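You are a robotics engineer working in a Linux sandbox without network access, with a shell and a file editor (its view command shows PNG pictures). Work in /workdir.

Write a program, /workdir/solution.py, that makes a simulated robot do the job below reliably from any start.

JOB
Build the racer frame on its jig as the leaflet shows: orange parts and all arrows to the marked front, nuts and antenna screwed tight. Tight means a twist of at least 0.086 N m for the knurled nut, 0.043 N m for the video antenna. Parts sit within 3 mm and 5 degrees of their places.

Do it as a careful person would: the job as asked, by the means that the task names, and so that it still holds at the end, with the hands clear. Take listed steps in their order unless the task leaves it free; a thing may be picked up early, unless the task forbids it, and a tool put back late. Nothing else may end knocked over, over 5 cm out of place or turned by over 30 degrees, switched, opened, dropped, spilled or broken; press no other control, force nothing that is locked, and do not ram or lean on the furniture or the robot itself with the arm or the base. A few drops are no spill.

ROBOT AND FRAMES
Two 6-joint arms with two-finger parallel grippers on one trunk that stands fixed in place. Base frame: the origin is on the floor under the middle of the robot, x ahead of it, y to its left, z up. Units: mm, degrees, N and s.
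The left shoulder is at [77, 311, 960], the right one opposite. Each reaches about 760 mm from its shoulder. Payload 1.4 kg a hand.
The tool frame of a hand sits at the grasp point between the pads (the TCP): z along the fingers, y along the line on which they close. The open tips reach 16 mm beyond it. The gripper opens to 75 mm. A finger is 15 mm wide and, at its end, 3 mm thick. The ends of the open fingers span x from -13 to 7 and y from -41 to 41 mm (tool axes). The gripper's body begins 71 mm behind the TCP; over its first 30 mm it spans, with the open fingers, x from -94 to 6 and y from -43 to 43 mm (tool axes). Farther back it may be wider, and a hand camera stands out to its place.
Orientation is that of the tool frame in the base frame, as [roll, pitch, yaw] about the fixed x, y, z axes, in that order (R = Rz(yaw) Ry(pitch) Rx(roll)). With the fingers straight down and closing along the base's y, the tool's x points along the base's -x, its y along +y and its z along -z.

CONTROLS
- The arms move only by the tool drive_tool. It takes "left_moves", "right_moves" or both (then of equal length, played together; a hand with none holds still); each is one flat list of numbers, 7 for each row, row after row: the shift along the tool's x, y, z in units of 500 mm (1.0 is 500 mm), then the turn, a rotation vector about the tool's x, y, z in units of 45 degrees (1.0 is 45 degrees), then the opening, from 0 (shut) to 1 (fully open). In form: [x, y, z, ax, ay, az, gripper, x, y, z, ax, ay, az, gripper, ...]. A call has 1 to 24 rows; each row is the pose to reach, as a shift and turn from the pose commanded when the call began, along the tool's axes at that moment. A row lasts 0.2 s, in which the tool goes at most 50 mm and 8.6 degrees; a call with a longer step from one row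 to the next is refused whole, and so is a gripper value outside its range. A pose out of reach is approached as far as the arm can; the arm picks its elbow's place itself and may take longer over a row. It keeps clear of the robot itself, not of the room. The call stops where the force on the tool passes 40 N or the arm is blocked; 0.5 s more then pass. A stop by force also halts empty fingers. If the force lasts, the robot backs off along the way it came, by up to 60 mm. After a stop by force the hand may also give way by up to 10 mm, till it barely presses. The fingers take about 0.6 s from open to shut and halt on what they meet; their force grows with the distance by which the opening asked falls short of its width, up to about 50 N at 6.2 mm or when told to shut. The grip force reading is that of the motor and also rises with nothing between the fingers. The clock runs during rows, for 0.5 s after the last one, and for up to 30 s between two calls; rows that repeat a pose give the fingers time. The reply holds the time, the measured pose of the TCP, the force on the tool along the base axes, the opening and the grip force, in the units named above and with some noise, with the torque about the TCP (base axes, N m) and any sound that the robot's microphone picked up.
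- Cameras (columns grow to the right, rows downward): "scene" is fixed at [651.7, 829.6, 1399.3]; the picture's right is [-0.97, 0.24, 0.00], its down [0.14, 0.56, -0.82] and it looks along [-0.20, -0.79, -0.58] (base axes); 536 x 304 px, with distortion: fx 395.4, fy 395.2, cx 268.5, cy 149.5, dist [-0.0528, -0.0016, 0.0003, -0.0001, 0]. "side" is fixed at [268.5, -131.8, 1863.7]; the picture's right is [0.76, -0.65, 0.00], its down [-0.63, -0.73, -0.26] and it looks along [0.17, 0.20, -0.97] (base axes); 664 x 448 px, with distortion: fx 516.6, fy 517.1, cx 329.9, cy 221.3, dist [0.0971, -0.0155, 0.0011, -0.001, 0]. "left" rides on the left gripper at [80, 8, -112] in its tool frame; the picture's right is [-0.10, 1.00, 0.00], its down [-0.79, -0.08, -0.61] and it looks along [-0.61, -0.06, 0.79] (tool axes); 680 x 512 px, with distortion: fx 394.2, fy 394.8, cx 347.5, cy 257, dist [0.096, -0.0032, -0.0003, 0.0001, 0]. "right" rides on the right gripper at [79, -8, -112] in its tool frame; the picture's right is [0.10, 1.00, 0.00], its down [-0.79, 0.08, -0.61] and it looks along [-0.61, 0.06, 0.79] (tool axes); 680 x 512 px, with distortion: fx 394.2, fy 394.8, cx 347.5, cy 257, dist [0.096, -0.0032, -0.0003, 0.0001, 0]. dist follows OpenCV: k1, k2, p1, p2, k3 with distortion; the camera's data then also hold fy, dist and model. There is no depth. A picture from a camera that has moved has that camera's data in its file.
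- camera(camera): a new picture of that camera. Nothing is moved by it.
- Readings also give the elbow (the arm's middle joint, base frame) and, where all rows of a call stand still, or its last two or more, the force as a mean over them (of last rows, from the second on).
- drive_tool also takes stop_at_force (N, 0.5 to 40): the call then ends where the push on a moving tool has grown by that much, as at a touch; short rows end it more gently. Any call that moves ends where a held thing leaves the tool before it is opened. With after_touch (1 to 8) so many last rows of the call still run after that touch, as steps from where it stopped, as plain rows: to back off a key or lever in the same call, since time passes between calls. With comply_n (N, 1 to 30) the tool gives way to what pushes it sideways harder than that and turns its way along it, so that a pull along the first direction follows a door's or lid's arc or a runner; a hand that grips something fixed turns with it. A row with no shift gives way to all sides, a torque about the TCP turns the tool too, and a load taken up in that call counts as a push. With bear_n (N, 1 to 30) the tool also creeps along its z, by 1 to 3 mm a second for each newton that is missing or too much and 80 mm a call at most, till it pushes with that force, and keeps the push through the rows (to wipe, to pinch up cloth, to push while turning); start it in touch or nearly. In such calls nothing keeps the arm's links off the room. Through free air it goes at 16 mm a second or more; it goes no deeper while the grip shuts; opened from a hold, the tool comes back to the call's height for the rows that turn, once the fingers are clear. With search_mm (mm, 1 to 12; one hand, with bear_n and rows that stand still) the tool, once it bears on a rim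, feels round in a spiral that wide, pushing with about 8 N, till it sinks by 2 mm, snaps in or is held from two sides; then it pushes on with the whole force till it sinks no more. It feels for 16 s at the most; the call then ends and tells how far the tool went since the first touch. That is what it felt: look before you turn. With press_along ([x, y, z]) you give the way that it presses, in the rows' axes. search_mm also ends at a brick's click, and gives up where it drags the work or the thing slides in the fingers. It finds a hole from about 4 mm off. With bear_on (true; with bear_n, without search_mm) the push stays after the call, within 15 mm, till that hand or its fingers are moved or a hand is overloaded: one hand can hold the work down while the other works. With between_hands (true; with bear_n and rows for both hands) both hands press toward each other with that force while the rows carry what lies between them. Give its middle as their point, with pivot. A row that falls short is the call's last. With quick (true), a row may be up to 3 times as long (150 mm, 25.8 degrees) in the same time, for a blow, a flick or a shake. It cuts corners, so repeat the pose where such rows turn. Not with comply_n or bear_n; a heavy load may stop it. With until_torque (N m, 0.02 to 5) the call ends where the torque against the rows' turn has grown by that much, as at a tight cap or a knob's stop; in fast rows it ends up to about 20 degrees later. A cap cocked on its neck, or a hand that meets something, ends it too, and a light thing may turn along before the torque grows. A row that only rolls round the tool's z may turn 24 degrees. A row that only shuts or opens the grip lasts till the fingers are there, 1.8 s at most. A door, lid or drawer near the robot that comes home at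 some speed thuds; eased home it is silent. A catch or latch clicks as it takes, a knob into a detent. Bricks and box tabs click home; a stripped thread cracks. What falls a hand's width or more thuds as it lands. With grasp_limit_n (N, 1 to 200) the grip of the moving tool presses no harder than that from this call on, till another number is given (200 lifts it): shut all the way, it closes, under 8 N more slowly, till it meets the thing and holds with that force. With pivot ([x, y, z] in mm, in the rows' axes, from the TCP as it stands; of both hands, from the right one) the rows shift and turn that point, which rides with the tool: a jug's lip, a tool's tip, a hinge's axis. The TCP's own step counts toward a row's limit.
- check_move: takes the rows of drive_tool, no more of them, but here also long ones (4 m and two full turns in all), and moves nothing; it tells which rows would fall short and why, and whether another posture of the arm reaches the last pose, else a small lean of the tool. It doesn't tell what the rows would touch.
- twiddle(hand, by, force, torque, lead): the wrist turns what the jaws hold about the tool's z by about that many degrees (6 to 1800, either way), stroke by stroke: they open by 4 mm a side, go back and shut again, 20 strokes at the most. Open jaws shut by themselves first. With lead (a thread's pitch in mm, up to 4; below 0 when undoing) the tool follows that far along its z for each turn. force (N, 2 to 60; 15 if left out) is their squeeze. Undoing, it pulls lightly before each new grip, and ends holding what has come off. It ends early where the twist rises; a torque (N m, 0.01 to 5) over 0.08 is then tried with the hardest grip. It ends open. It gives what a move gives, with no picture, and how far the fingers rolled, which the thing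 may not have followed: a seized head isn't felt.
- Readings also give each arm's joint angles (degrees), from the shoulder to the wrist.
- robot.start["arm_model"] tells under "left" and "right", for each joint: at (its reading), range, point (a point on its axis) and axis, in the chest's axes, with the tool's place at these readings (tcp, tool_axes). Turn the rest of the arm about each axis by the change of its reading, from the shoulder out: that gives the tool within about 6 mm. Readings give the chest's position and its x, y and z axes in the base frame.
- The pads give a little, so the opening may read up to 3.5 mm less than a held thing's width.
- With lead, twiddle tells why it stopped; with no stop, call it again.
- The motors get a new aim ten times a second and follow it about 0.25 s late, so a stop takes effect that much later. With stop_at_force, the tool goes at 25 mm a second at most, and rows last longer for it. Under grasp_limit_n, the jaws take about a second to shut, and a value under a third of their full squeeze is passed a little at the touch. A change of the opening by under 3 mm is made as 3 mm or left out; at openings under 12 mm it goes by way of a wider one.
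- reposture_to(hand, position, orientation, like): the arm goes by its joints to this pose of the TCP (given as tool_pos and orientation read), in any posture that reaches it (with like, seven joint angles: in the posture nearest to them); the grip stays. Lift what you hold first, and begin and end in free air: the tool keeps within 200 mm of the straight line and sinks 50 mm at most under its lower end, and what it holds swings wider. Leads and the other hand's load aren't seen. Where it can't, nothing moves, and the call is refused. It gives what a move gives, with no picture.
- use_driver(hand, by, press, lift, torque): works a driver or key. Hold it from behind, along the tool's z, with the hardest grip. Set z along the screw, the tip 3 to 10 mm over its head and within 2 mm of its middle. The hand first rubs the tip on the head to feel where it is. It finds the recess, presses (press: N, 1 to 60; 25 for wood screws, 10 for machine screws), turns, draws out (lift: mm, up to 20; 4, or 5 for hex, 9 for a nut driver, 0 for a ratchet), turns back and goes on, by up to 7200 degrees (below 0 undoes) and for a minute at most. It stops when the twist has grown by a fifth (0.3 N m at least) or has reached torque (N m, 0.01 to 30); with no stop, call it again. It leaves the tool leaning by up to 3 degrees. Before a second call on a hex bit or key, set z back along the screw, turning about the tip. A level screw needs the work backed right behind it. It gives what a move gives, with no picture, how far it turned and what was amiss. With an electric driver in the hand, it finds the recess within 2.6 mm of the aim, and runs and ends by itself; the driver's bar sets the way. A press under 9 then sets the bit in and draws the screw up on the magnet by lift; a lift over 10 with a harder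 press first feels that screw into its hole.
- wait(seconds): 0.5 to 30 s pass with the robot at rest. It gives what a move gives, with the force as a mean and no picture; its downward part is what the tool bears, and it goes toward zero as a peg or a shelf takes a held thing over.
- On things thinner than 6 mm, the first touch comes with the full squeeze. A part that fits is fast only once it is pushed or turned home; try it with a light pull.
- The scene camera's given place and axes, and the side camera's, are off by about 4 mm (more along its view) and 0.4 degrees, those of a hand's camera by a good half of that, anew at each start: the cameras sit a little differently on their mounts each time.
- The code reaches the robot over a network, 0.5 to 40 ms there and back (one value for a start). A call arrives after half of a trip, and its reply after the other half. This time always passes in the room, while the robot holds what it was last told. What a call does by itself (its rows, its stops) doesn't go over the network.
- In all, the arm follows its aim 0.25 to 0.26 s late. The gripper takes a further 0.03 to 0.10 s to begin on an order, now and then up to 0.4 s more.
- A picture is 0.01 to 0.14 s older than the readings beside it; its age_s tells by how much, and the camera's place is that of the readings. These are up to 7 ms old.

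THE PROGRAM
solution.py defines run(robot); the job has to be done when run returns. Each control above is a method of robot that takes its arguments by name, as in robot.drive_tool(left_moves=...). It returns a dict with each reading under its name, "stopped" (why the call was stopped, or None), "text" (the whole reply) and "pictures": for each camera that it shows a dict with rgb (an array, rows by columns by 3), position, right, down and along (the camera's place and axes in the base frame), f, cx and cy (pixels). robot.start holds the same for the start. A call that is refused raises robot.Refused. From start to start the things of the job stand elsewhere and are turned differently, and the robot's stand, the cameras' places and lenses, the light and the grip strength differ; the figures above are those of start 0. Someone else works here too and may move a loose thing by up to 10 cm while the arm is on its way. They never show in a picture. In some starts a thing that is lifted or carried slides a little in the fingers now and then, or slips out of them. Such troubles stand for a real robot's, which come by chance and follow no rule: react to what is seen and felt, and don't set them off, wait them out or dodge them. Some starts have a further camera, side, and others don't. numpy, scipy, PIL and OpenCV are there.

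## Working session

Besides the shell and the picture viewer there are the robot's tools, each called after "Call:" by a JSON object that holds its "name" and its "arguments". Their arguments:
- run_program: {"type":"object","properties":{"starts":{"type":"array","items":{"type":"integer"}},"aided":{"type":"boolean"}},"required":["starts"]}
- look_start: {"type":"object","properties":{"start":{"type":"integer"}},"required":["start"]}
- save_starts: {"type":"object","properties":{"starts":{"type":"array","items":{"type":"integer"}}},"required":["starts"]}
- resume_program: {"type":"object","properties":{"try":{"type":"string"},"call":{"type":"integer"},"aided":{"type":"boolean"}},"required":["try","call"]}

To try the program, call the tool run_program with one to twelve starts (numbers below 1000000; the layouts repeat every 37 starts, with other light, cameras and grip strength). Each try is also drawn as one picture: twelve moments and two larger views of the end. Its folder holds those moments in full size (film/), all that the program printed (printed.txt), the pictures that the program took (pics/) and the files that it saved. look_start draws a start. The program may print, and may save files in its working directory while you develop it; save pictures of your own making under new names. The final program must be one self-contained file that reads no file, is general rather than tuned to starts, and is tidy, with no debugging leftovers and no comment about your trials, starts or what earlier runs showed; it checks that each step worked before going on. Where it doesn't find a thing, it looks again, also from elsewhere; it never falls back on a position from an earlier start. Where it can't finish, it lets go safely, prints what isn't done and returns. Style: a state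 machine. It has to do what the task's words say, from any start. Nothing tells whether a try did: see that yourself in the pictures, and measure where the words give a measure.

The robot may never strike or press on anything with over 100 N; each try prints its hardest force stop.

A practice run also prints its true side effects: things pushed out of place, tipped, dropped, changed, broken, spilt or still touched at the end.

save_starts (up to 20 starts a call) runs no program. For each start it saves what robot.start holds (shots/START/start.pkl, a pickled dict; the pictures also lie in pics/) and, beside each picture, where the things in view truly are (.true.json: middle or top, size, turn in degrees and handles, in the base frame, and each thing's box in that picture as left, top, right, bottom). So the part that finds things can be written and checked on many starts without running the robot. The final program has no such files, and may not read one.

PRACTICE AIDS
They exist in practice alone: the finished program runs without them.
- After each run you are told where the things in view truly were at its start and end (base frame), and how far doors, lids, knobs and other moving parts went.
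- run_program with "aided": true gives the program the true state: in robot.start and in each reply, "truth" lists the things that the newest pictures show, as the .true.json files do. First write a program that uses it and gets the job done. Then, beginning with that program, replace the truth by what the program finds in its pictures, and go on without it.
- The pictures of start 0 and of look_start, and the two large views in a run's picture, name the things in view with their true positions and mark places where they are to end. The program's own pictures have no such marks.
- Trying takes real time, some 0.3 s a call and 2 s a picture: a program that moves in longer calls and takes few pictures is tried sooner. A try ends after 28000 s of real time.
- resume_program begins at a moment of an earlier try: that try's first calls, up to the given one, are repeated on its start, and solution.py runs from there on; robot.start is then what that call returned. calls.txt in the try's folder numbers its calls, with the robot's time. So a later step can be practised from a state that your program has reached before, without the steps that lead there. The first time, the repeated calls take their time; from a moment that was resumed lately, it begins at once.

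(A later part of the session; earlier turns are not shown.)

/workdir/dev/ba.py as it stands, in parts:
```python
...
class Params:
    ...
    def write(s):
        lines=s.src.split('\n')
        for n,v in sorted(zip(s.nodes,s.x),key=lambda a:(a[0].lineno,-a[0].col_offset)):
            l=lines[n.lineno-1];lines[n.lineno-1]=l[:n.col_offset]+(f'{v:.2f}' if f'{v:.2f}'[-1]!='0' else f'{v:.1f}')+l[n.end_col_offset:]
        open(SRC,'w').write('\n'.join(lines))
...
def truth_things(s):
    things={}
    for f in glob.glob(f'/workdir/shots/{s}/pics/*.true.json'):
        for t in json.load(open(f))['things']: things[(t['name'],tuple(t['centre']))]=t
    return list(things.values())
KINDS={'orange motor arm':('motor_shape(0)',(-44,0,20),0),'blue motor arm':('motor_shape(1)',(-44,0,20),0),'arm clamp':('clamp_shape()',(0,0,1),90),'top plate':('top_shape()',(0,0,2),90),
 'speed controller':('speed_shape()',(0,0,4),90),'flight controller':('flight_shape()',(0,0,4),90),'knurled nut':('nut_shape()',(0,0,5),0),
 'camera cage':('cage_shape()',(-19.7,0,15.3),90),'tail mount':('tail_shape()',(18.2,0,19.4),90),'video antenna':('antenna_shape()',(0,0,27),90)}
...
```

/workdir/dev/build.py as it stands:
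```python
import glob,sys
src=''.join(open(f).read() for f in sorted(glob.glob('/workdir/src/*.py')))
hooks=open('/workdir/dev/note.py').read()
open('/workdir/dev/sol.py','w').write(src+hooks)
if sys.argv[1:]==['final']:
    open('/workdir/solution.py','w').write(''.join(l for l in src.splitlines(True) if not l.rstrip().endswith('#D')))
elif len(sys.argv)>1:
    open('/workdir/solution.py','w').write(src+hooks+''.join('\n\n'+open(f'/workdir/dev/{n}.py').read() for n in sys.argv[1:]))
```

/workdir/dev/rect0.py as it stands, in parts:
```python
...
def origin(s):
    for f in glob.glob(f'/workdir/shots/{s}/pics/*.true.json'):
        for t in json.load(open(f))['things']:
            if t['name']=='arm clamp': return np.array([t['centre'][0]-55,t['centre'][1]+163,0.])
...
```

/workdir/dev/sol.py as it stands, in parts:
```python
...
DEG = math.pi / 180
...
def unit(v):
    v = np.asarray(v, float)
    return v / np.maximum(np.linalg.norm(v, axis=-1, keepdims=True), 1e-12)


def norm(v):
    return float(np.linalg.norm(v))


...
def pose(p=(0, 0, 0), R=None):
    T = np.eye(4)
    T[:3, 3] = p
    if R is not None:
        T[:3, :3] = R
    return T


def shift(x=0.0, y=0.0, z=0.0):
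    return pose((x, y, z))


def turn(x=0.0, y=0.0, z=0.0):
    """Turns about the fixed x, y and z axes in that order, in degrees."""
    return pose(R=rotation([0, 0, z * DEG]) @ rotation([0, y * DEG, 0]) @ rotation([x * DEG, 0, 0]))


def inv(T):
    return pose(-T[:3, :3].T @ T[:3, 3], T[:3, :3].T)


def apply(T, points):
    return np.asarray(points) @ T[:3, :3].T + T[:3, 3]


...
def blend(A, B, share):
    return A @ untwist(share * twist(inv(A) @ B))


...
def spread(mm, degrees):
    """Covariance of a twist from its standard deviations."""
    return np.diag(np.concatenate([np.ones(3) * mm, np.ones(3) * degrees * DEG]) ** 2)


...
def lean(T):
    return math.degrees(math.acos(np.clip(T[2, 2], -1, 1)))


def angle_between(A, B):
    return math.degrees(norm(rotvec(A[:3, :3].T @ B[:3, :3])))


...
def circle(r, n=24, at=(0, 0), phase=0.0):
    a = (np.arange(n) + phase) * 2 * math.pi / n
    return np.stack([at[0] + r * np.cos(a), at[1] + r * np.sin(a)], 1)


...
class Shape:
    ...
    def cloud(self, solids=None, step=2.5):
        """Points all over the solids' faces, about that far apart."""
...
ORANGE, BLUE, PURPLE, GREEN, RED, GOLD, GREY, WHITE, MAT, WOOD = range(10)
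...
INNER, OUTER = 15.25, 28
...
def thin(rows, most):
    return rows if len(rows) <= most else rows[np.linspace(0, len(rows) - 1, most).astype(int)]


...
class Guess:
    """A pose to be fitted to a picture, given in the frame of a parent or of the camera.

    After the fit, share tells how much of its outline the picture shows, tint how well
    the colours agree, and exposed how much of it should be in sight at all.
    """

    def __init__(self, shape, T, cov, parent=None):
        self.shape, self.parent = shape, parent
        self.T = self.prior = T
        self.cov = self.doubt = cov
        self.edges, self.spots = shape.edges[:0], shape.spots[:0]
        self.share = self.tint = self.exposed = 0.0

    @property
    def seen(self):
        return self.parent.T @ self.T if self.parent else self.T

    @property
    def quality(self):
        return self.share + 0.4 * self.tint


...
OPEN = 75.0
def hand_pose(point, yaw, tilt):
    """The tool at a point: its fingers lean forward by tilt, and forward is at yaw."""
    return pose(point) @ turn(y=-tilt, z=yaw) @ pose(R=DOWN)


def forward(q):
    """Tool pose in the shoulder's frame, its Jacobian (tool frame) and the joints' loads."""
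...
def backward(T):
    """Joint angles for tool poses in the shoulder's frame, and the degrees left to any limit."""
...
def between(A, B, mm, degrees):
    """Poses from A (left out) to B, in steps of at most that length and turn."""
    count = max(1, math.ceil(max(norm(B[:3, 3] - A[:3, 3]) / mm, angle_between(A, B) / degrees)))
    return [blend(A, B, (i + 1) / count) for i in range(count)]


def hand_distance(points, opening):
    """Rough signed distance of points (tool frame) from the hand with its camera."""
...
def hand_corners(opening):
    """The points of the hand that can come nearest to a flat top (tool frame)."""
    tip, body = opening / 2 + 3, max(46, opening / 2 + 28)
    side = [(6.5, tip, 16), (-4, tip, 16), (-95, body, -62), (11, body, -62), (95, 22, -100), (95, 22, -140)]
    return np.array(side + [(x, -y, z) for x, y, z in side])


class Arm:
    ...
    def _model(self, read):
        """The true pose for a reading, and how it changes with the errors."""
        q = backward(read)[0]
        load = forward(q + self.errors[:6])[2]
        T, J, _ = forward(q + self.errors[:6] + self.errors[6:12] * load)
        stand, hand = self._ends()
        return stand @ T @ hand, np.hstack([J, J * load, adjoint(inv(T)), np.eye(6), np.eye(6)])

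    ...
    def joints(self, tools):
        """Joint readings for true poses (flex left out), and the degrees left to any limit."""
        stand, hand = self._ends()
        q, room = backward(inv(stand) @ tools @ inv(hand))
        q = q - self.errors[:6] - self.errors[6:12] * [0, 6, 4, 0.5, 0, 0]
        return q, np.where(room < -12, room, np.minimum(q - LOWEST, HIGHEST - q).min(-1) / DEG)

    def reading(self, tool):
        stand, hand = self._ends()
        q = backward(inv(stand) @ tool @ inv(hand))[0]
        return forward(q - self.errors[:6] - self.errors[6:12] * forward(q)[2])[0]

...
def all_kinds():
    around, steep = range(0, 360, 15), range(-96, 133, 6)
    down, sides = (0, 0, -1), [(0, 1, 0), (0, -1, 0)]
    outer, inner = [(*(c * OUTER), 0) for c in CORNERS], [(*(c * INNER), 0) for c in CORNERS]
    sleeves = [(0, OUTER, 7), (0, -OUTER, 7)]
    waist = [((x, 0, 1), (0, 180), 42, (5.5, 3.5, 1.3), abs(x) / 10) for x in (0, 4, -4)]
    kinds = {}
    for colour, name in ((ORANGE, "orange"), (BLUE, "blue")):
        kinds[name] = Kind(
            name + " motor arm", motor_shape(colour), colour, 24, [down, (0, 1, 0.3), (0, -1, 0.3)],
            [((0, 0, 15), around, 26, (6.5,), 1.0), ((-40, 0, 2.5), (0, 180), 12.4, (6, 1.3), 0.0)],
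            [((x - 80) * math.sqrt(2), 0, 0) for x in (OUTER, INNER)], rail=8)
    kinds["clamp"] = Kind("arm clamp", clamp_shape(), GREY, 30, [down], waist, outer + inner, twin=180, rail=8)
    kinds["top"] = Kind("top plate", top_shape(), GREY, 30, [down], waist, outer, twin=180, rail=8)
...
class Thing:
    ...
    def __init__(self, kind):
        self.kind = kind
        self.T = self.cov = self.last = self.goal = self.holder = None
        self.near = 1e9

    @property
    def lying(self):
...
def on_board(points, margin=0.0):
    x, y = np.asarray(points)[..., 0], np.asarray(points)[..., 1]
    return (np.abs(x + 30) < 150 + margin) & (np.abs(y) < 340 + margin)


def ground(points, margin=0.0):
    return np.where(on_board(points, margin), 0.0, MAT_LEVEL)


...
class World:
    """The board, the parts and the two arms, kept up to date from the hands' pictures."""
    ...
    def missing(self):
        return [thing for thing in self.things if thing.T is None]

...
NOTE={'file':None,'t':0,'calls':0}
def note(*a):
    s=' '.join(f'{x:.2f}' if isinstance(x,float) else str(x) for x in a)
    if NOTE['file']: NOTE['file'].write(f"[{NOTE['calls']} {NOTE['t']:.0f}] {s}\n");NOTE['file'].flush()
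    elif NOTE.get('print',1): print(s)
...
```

```bash
cd /workdir; cat > src/70_plan.py <<'E'


# ---------------------------------------------------------------- planning

OUTER_TIP, INNER_TIP, STUD = 62.5, 49.5, np.array([32.93, 0, 38.5])
REGRASP_COST = 5.0


def raised(T, mm):
    return shift(z=mm) @ T


def hand_clearance(tool, opening, obstacles, rises=(0,)):
    """The hand's least distance from the obstacles, at each of some heights over a pose."""
    local = apply(inv(tool), obstacles)
    up, out = tool[2, :3], []
    middle = local - up * np.mean(rises)
    reach = np.abs(up) * np.ptp(rises) + 22
    local = local[(np.abs(middle[:, 0]) < 100 + reach[0]) & (np.abs(middle[:, 1]) < 68 + reach[1])
                  & (middle[:, 2] < 16 + reach[2])]
    for rise in rises:
        out.append(hand_distance(local - up * rise, opening).min(initial=22))
    return np.array(out)


def entry_height(thing, seat):
    """How far over its seat a thing first meets a pin."""
    holes = apply(seat, thing.kind.holes)
    far = np.abs(holes[:, :2]).max(1)
    tips = np.where(far > 45, 20 + STUD[2], np.where(far > 21, OUTER_TIP, INNER_TIP))
    return (tips - holes[:, 2]).max(), (tips - holes[:, 2]).min()


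class Station:
    """One place where a thing may lie, and what each arm and grasp would cost there."""

    def __init__(self, thing, T, arms, grasps, widths, obstacles, seat=False, extra=0.0):
        self.thing, self.T, self.arms, self.widths, self.seat = thing, T, arms, widths, seat
        self.obstacles, self.extra, self.details = obstacles, extra, {}
        twins = thing.kind.twins if lean(T) < 45 and (seat or not thing.kind.twin) or not thing.kind.twin else np.eye(4)[None]
        self.poses = T @ twins
        self.tools = tools = self.poses[:, None] @ grasps
        top = entry_height(thing, T)[0] + 5 if seat else 10
        slant = np.degrees(np.arccos(np.clip(-tools[..., 2, 2], -1, 1)))
        cost = (np.maximum(slant - 15, 0) / 30) ** 2 + (np.maximum(-tools[..., 2, 0], 0) * -1 + np.maximum(tools[..., 2, 0], 0) * 1.5)
        cost = (np.maximum(slant - 15, 0) / 30) ** 2 + 1.5 * np.maximum(tools[..., 2, 0], 0)
        corners = np.array([hand_corners(w + 8) for w in widths])
        corners = np.einsum("knij,ncj->knci", tools[..., :3, :3], corners) + tools[..., None, :3, 3]
        over = corners[..., 2] - ground(corners, 3)
        tips, rest = over[..., [0, 1, 6, 7]].min(-1), over[..., [2, 3, 4, 5, 8, 9, 10, 11]].min(-1)
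        cost = cost + np.where((tips < -0.9) | (rest < 8), np.inf, 1.2 * np.maximum(1.5 - tips, 0) ** 2)
        cost = cost + 6 * np.abs(tools[..., 2, 1])
        self.cost = np.array([cost] * len(arms))
        for i, arm in enumerate(arms):
            room = np.minimum(arm.joints(tools)[1], arm.joints(shift(z=top) @ tools)[1])
            self.cost[i] += np.where(room < 1.5, np.inf, 4 * np.exp(-np.maximum(room, 0) / 7))

    def check(self, arm, twin, grasp):
        """Tests one hold for collisions, once. Tells whether that had been done before."""
        if (twin, grasp) in self.details:
            return True
        tool, width = self.tools[twin, grasp], self.widths[grasp]
        if self.seat:
            first, last = entry_height(self.thing, self.T)
            rises = np.r_[0, np.arange(1.5, first + 14, 2.5)]
            gaps = np.minimum(*(hand_clearance(tool, w, self.obstacles, rises) for w in (width, width + 5)))
            gaps = np.minimum.accumulate(gaps[::-1])[::-1]
            costs = np.where((gaps > 0.8) & (rises <= max(0, last - 5)), 0.2 * rises + 5 / np.maximum(gaps, 0.1) ** 1.5, np.inf)
            cost, detail = costs.min(), rises[costs.argmin()]
        else:
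            around = np.vstack([self.obstacles, apply(self.poses[twin], self.thing.kind.cloud)])
            openings = (width + 13, width + 7)
            gaps = [hand_clearance(tool, w, around, (0, 4, 9, 15, 23, 33)).min() for w in openings]
            gap = min(max(gaps), hand_clearance(tool, width, self.obstacles)[0] + 0.7)
            cost, detail = 5 / gap ** 1.5 if gap > 0.8 else np.inf, openings[int(np.argmax(gaps))]
        self.details[twin, grasp] = detail
        self.cost[:, twin, grasp] += cost
        return False


class Move:
    """One carry: which arm takes the thing how, and where it brings it."""

    def __init__(self, cost, arm, grasp, source, target):
        self.cost, self.arm, self.grasp = cost, arm, grasp
        self.tool, self.opening = source
        self.station, twin = target
        self.place, self.detail = self.station.poses[twin], self.station.details[twin, grasp]


def free_places(world, thing, obstacles):
    """Poses on bare parts of the board where a thing could be put down for a new grasp."""
    kind = thing.kind
    taken = np.vstack([obstacles[obstacles[:, 2] > 0.5, :2], circle(75, 40), circle(105, 60) * [1, 0.9]])
    taken = np.vstack([taken, circle(40, 20)])
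    cell, corner = 2.0, np.array([-200.0, -360.0])
    free = on_board(np.stack(np.meshgrid(np.arange(170) * cell + corner[0], np.arange(360) * cell + corner[1],
                                         indexing="ij"), -1), 4).astype(np.uint8)
    i = ((taken - corner) / cell).round().astype(int)
    i = i[((i >= 0) & (i < free.shape)).all(1)]
    free[i[:, 0], i[:, 1]] = 0
    room = cv2.distanceTransform(cv2.erode(free, np.ones((2, 2), np.uint8)), cv2.DIST_L2, 5) * cell
    grid = np.array(list(itertools.product(range(-160, 101, 10), range(-320, 321, 10))), float)
    now = thing.holder.tool @ thing.T if thing.holder else thing.T
    hubs = np.array([apply(now, kind.middle)[:2], (-120, 135), (0, 135), (-120, -140), (-120, -250), (-140, 0)])
    rests = [rest for i, rest in enumerate(kind.rests) if i == 0 or norm(rest[2, :3] - now[2, :3]) < 0.5
             or i < kind.usual and lean(now) > 45 or not kind.twin and lean(now) > 45]
    for rest in rests:
        for yaw in range(0, max(1, kind.twin) if lean(rest) < 1 else 360, 15):
            lie = turn(z=yaw) @ pose(-apply(rest, kind.middle) * [1, 1, 0]) @ rest
            i = ((grid[:, None] + apply(lie, thin(kind.cloud, 70))[:, :2] - corner) / cell).round().astype(int)
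            gaps = room[np.clip(i[..., 0], 0, 169), np.clip(i[..., 1], 0, 359)].min(1)
            value = np.where(gaps < 7, 1e6, 8 * np.maximum(16 - gaps, 0))
            for k in {int(np.argmin(value + np.linalg.norm(grid - hub, axis=1))) for hub in hubs}:
                if gaps[k] >= 7:
                    yield shift(*grid[k]) @ lie, value[k] / 60 + (kind.colour == RED and not kind.twin and lean(rest) < 1)


def plan(world, thing, seat, shun=()):
    """The first carry of the cheapest way to get a thing onto its seat (None: out of the way)."""
    kind = thing.kind
    obstacles = world.obstacles(but=[thing])
    arms, grasps, widths, costs = world.arms, kind.grasps, kind.widths, kind.costs
    if thing.holder:
        grasps, widths, costs = np.concatenate([grasps, [inv(thing.T)]]), np.r_[widths, thing.width], np.r_[costs, 0]

    def station(T, **more):
        return Station(thing, T, arms, grasps, widths, obstacles, **more)

    hold = np.full((2, len(grasps)), np.inf)
    if thing.holder:
        source = None
        hold[arms.index(thing.holder), -1] = 0
    else:
        source = station(thing.T)
        for i, arm in enumerate(arms):
            now = arm.tool
            if norm(now[:3, 3] - apply(thing.T, kind.middle)) < 130:
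                source.cost[i] += 0.15 * (3 - np.einsum("knij,ij->kn", source.tools[..., :3, :3], now[:3, :3])) ** 0.5 * 4 - 0.8
            for tool in shun:
                source.cost[i] += 3 * (np.abs(source.tools[..., :3, :3] - tool[:3, :3]).max((-1, -2)) < 0.3)
    goals = [station(seat, seat=True)] if seat is not None else []
    move = cheapest(source, hold, [], goals, costs) if goals else None
    if move is None or move.cost > REGRASP_COST + 4:
        stops = [station(T, extra=extra) for T, extra in free_places(world, thing, obstacles)]
        move = cheapest(source, hold, stops, goals, costs) if goals else cheapest(source, hold, [], stops, costs)
    return move


def cheapest(source, hold, stops, goals, costs):
    """Searches chains of up to four carries; collisions are tested only along the best one."""
    stations = stops + goals
    if not goals:
        return None
    table = np.array([s.cost.min(1) for s in stations])
    extras = np.array([s.extra for s in stations])
    for _ in range(2500):
        holds = [source.cost.min(1) + costs if source else hold]
        reached = []
        for _ in range(4 if stops else 1):
            total = (table + holds[-1]).reshape(len(table), -1)
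            reached.append((total.min(1) + extras, total.argmin(1)))
            if stops:
                again = table[:len(stops)] + (reached[-1][0][:len(stops)] + REGRASP_COST)[:, None, None]
                holds.append(again.min(0) + costs)
                reached[-1] += (again.argmin(0),)
        ends = np.array([r[0][len(stops):] for r in reached])
        depth, goal = np.unravel_index(ends.argmin(), ends.shape)
        if not np.isfinite(ends.min()):
            return None
        at, tested = len(stops) + goal, True
        for layer in range(depth, -1, -1):
            arm, grasp = np.unravel_index(reached[layer][1][at], hold.shape)
            target = stations[at]
            before = reached[layer - 1][2][arm, grasp] if layer else None
            twins = []
            for index, place in ((at, target), (before, stations[before] if layer else source)):
                if place:
                    twins.append(int(place.cost[arm, :, grasp].argmin()))
                    tested &= place.check(arm, twins[-1], grasp)
                    if index is not None:
                        table[index] = place.cost.min(1)
            at = before
        if tested:
            start = (source.tools[twins[1], grasp], source.details[twins[1], grasp]) if source else (None, None)
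            return Move(ends.min(), target.arms[arm], grasp, start, (target, twins[0]))
    return None


def within_reach(arm, tool):
    """The pose itself, or the nearest one toward (or away from) the shoulder that the arm reaches."""
    inward = unit((arm.stand[:3, 3] - tool[:3, 3]) * [1, 1, 0])
    ways = np.array([pose(inward * mm) @ tool for mm in sorted(range(-60, 200, 4), key=abs)])
    room = arm.joints(ways)[1]
    return ways[np.argmax(room > 0.5)] if room.max() > 0.5 else None


def eased(length, step):
    """Shares of a way, slow at both ends, none longer than step."""
    count = max(1, math.ceil(1.45 * length / step))
    t = (np.arange(count) + 1) / count
    return 0.2 * t + 0.8 * (1 - np.cos(math.pi * t)) / 2


def straight(A, B, step=20):
    return [blend(A, B, t) for t in eased(max(norm(B[:3, 3] - A[:3, 3]), 4 * angle_between(A, B)), step)]


def swing(arm, A, B):
    """From A to B by the joints, but never lower than along a straight slope."""
    qa, qb = (backward(arm.reading(T))[0] for T in (A, B))
    length = max(norm(B[:3, 3] - A[:3, 3]) * 1.1, 5.6 * angle_between(A, B), 5 * np.abs(qb - qa).max() / DEG)
    path = []
    for t in eased(length, 42):
        T = arm.true(forward(qa + (qb - qa) * t)[0])
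        higher = within_reach(arm, raised(T, max(0, A[2, 3] + (B[2, 3] - A[2, 3]) * t - T[2, 3])))
        path.append(T if higher is None else higher)
    return path[:-1] + [B]


def route(world, arm, goal):
    """A way from where the hand is to a pose, as low as keeps it and its load clear."""
    start, obstacles = arm.tool, world.obstacles()
    tree = cKDTree(obstacles) if arm.held else None
    opening = max(arm.opening, arm.grip * OPEN)

    def gap(T):
        points = apply(T, hand_corners(opening))
        least = hand_clearance(T, opening, obstacles)[0]
        if arm.held:
            load = apply(T @ arm.held.T, arm.held.kind.cloud[::4])
            points = np.vstack([points, load])
            least = min(least, tree.query(load, distance_upper_bound=22)[0].min())
        return min(least, (points[:, 2] - ground(points, 10)).min())

    best = None
    ends = min(gap(start), gap(goal), 8)
    top = max(start[2, 3], goal[2, 3])
    for height in (None, top, top + 15, top + 30, top + 50, top + 80, top + 120, top + 170):
        a, b = (T if height is None else within_reach(arm, raised(T, height - T[2, 3])) for T in (start, goal))
        if a is None or b is None:
            continue
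        up, over, down = straight(start, a), swing(arm, a, b), straight(b, goal)
        need = 14 if norm(a[:3, 3] - b[:3, 3]) > 25 or angle_between(a, b) > 12 else ends - 1
        dense = [T for A, B in zip([a] + over, over) for T in between(A, B, 16, 7)]
        spare = min(min(gap(T) for T in dense) - need, min(gap(T) for T in up + down) - ends + 2)
        if best is None or spare > best[0]:
            best = spare, up * (a is not start) + over + down * (b is not goal)
        if spare >= 0:
            break
    note('  route', arm.hand, 'to', goal[:3, 3], 'spare', best[0], 'height', height, 'rows', len(best[1]))  #D
    return best[1]


def viewpoint(arm, target, distance):
    """A reachable pose from which the hand's camera sees a point, clear of the fingers."""
    ray = arm.mount[:3, 3] + distance * arm.mount[:3, :3] @ unit([0, -0.3, 1])
    bearing = math.degrees(math.atan2(*(np.asarray(target)[:2] - arm.stand[:2, 3])[::-1]))
    options = [(abs(tilt - 5) / 20 + abs(yaw) / 60, hand_pose(target, yaw, tilt) @ pose(-ray))
               for tilt in range(-20, 51, 5) for yaw in (0, bearing / 2, bearing)]
    room = arm.joints(np.array([T for _, T in options]))[1]
    value = np.array([cost for cost, _ in options]) + np.maximum(8 - room, 0)
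    return options[value.argmin()][1] if room[value.argmin()] > 0 else None
E
python3 - <<'E'
s=open('/workdir/src/70_plan.py').read()
s=s.replace("""        cost = (np.maximum(slant - 15, 0) / 30) ** 2 + (np.maximum(-tools[..., 2, 0], 0) * -1 + np.maximum(tools[..., 2, 0], 0) * 1.5)
""","")
s=s.replace("""        twins = thing.kind.twins if lean(T) < 45 and (seat or not thing.kind.twin) or not thing.kind.twin else np.eye(4)[None]
        self.poses = T @ twins
""","""        self.poses = T @ thing.kind.twins
""")
open('/workdir/src/70_plan.py','w').write(s)
s=open('/workdir/src/40_arm.py').read()
s=s.replace('''    @property
    def tool(self):
        return self._model(self.read)[0]
''','''    def true(self, read):
        return self._model(read)[0]

    @property
    def tool(self):
        return self.true(self.read)
''')
open('/workdir/src/40_arm.py','w').write(s)
s=open('/workdir/src/50_kinds.py').read()
s=s.replace("self.goal = self.holder = None\n        self.near = 1e9\n\n    @property","self.goal = self.holder = self.width = None\n        self.near = 1e9\n\n    @property")
s=s.replace("((x, 0, 1), (0, 180), 42","((x, 0, 1), (0,), 42")
open('/workdir/src/50_kinds.py','w').write(s)
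E
cat > src/80_job.py <<'E'


# ---------------------------------------------------------------- the job

def seat_of_motor(x, y):
    return shift(80 * x, 80 * y, 20) @ turn(z=math.degrees(math.atan2(y, x)))


STEPS = ([("blue", seat_of_motor(1, y)) for y in (-1, 1)] + [("orange", seat_of_motor(-1, y)) for y in (-1, 1)]
         + [("clamp", shift(z=25)), ("speed", shift(z=27)), ("flight", shift(z=35)),
            ("tail", shift(OUTER, 0, 20)), ("cage", shift(-OUTER, 0, 20)), ("top", shift(z=51))]
         + [("nut", shift(x * OUTER, y * OUTER, 53)) for x in (1, -1) for y in (1, -1)]
         + [("antenna", shift(OUTER + STUD[0], 0, 51.6))])
E
python3 dev/build.py; cat > dev/fake.py <<'E'
from ba import *
import sol;sol.NOTE['print']=0
class R: pass
KEY={'orange motor arm':'orange','blue motor arm':'blue','arm clamp':'clamp','top plate':'top','speed controller':'speed','flight controller':'flight','knurled nut':'nut','camera cage':'cage','tail mount':'tail','video antenna':'antenna'}
_k=all_kinds();sol.all_kinds=lambda:_k
def fake_world(s):
    r=R();r.start=pickle.load(open(f'/workdir/shots/{s}/start.pkl','rb'));o=origin(s)+[0,0,741]
    sol.find_board=lambda r:pose(o);w=World(r)
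    for t in truth_things(s):
        if t['name'] not in KEY: continue
        kind=w.kinds[KEY[t['name']]];e,c,yaw=KINDS[t['name']];th=[x for x in w.things if x.kind is kind and x.T is None]
        if not th: continue
        rest=kind.rests[1 if t['tilt']>60 else 0];c=np.array(c,float)
        T=pose(np.array(t['centre'])-o)@turn(z=t['yaw']+yaw)@pose(R=rest[:3,:3])@pose(-c)
        low=apply(T,kind.cloud)[:,2].min();lv=min([0,-11]+([kind.rail] if kind.rail else []),key=lambda z:abs(z-low))
        th[0].T=raised(T,lv-low);th[0].cov=spread(.3,.3)
    return w
def tdesc(T):
    y=T[:3,1];yaw=np.degrees(np.arctan2(-y[0],y[1]));f=np.array([np.cos(yaw*DEG),np.sin(yaw*DEG),0]);return f'y{yaw:.0f}t{np.degrees(np.arctan2(T[:3,2]@f,-T[2,2])):.0f}'
if __name__=='__main__':
  for s in map(int,sys.argv[1:]):
    w=fake_world(s);print('start',s,origin(s)[:2],[t.kind.name for t in w.missing()]);t0=time.time()
    for key,seat in STEPS:
        c=[t for t in w.things if t.kind is w.kinds[key] and t.goal is None and t.T is not None]
        if not c: continue
        th=c[0];out=''
        for n in range(5):
            m=plan(w,th,seat)
            if m is None: out+=' NONE';break
            G=th.kind.grasps[m.grasp];out+=f" [{m.cost:.1f} {m.arm.hand[0]} w{th.kind.widths[m.grasp]:.0f} {tdesc(m.tool)}>{tdesc(m.place@G)} "+(f"rel{m.detail}]" if m.station.seat else f"@{m.place[0,3]:.0f},{m.place[1,3]:.0f}]")
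            th.T=m.place
            if m.station.seat: break
        th.T=seat;th.goal=seat;print(f'  {key:7}',out)
    print('  time',round(time.time()-t0))
E
python3 dev/fake.py 21 10 31
```

```text
start 21 [438.  25.] []
  blue     [0.7 l w12 y-90t18>y-45t18 rel0.0]
  blue     [0.5 l w12 y-90t12>y45t12 rel0.0]
  orange   [0.4 l w12 y-90t0>y-135t0 rel0.0]
  orange   [0.6 l w12 y90t12>y-45t12 rel0.0]
  clamp    [1.6 r w42 y-0t18>y-0t18 rel0.0]
  speed    [2.1 r w40 y90t18>y-0t18 rel4.0]
  flight   [1.2 r w38 y-0t18>y-0t18 rel1.5]
  tail     [1.5 r w28 y7t24>y-0t24 rel0.0]
  cage     [0.7 r w28 y99t18>y-0t18 rel0.0]
  top      [0.8 r w42 y-0t18>y-0t18 rel0.0]
  nut      [1.3 l w15 y34t12>y-90t12 rel1.5]
  nut      [1.5 r w15 y60t18>y60t18 rel1.5]
  nut      [1.5 l w15 y-42t12>y-15t12 rel1.5]
  nut      [1.3 r w15 y96t12>y90t12 rel1.5]
  antenna  [3.5 r w17 y-118t-39>y30t48 rel0.0]
  time 35
start 10 [ 588. -125.] []
  blue     [3.9 r w26 y-0t42>y45t42 rel0.0]
  blue     [11.6 l w26 y-45t42>y30t42 @-67,129] [3.2 r w12 y-15t42>y45t42 rel0.0]
  orange   [1.1 r w12 y90t30>y45t30 rel0.0]
  orange   [4.9 l w26 y30t48>y-105t48 rel0.0]
  clamp    [2.3 r w42 y-0t30>y-0t30 rel0.0]
  speed    [2.3 r w40 y90t24>y-0t24 rel4.0]
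  flight   [2.2 r w38 y-0t24>y-0t24 rel0.0]
  tail     [5.8 r w11 y-101t36>y60t36 rel0.0]
  cage     [1.0 r w28 y100t18>y-0t18 rel0.0]
  top      [1.4 r w42 y-0t30>y-0t30 rel0.0]
  nut      [2.2 r w15 y60t30>y15t30 rel4.0]
  nut      [2.0 r w15 y75t30>y15t30 rel4.0]
  nut      [1.7 r w15 y-10t24>y15t24 rel4.0]
  nut      [1.5 r w15 y-16t18>y15t18 rel4.0]
  antenna  [9.4 r w17 y-49t15>y-105t15 @-113,-224] [3.2 r w17 y-105t-39>y15t48 rel0.0]
  time 10
start 31 [538.  75.] []
  blue     [1.9 l w12 y-90t30>y-45t30 rel0.0]
  blue     [8.9 l w26 y-45t24>y30t24 @-67,129] [2.0 l w26 y-60t30>y-0t30 rel0.0]
  orange   [0.7 l w12 y-90t0>y-135t0 rel0.0]
  orange   [0.5 l w12 y90t18>y-45t18 rel0.0]
  clamp    [5.8 r w42 y-0t42>y-0t42 rel9.0]
  speed    [3.5 l w40 y-0t36>y-90t36 rel4.0]
  flight   [5.7 r w38 y90t48>y90t48 rel9.0]
  tail     [14.4 l w11 y178t-40>y30t54 rel6.5]
  cage     [1.1 l w28 y-112t18>y-0t18 rel0.0]
  top      [2.5 r w42 y-0t42>y-0t42 rel0.0]
  nut      [1.7 l w15 y30t24>y-30t24 rel4.0]
  nut      [1.9 l w15 y-80t24>y-30t24 rel4.0]
  nut      [1.5 l w15 y-30t12>y-15t12 rel1.5]
  nut      [1.5 l w15 y-45t18>y-60t18 rel1.5]
  antenna  [4.9 r w17 y-55t-15>y60t72 rel0.0]
  time 14
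```

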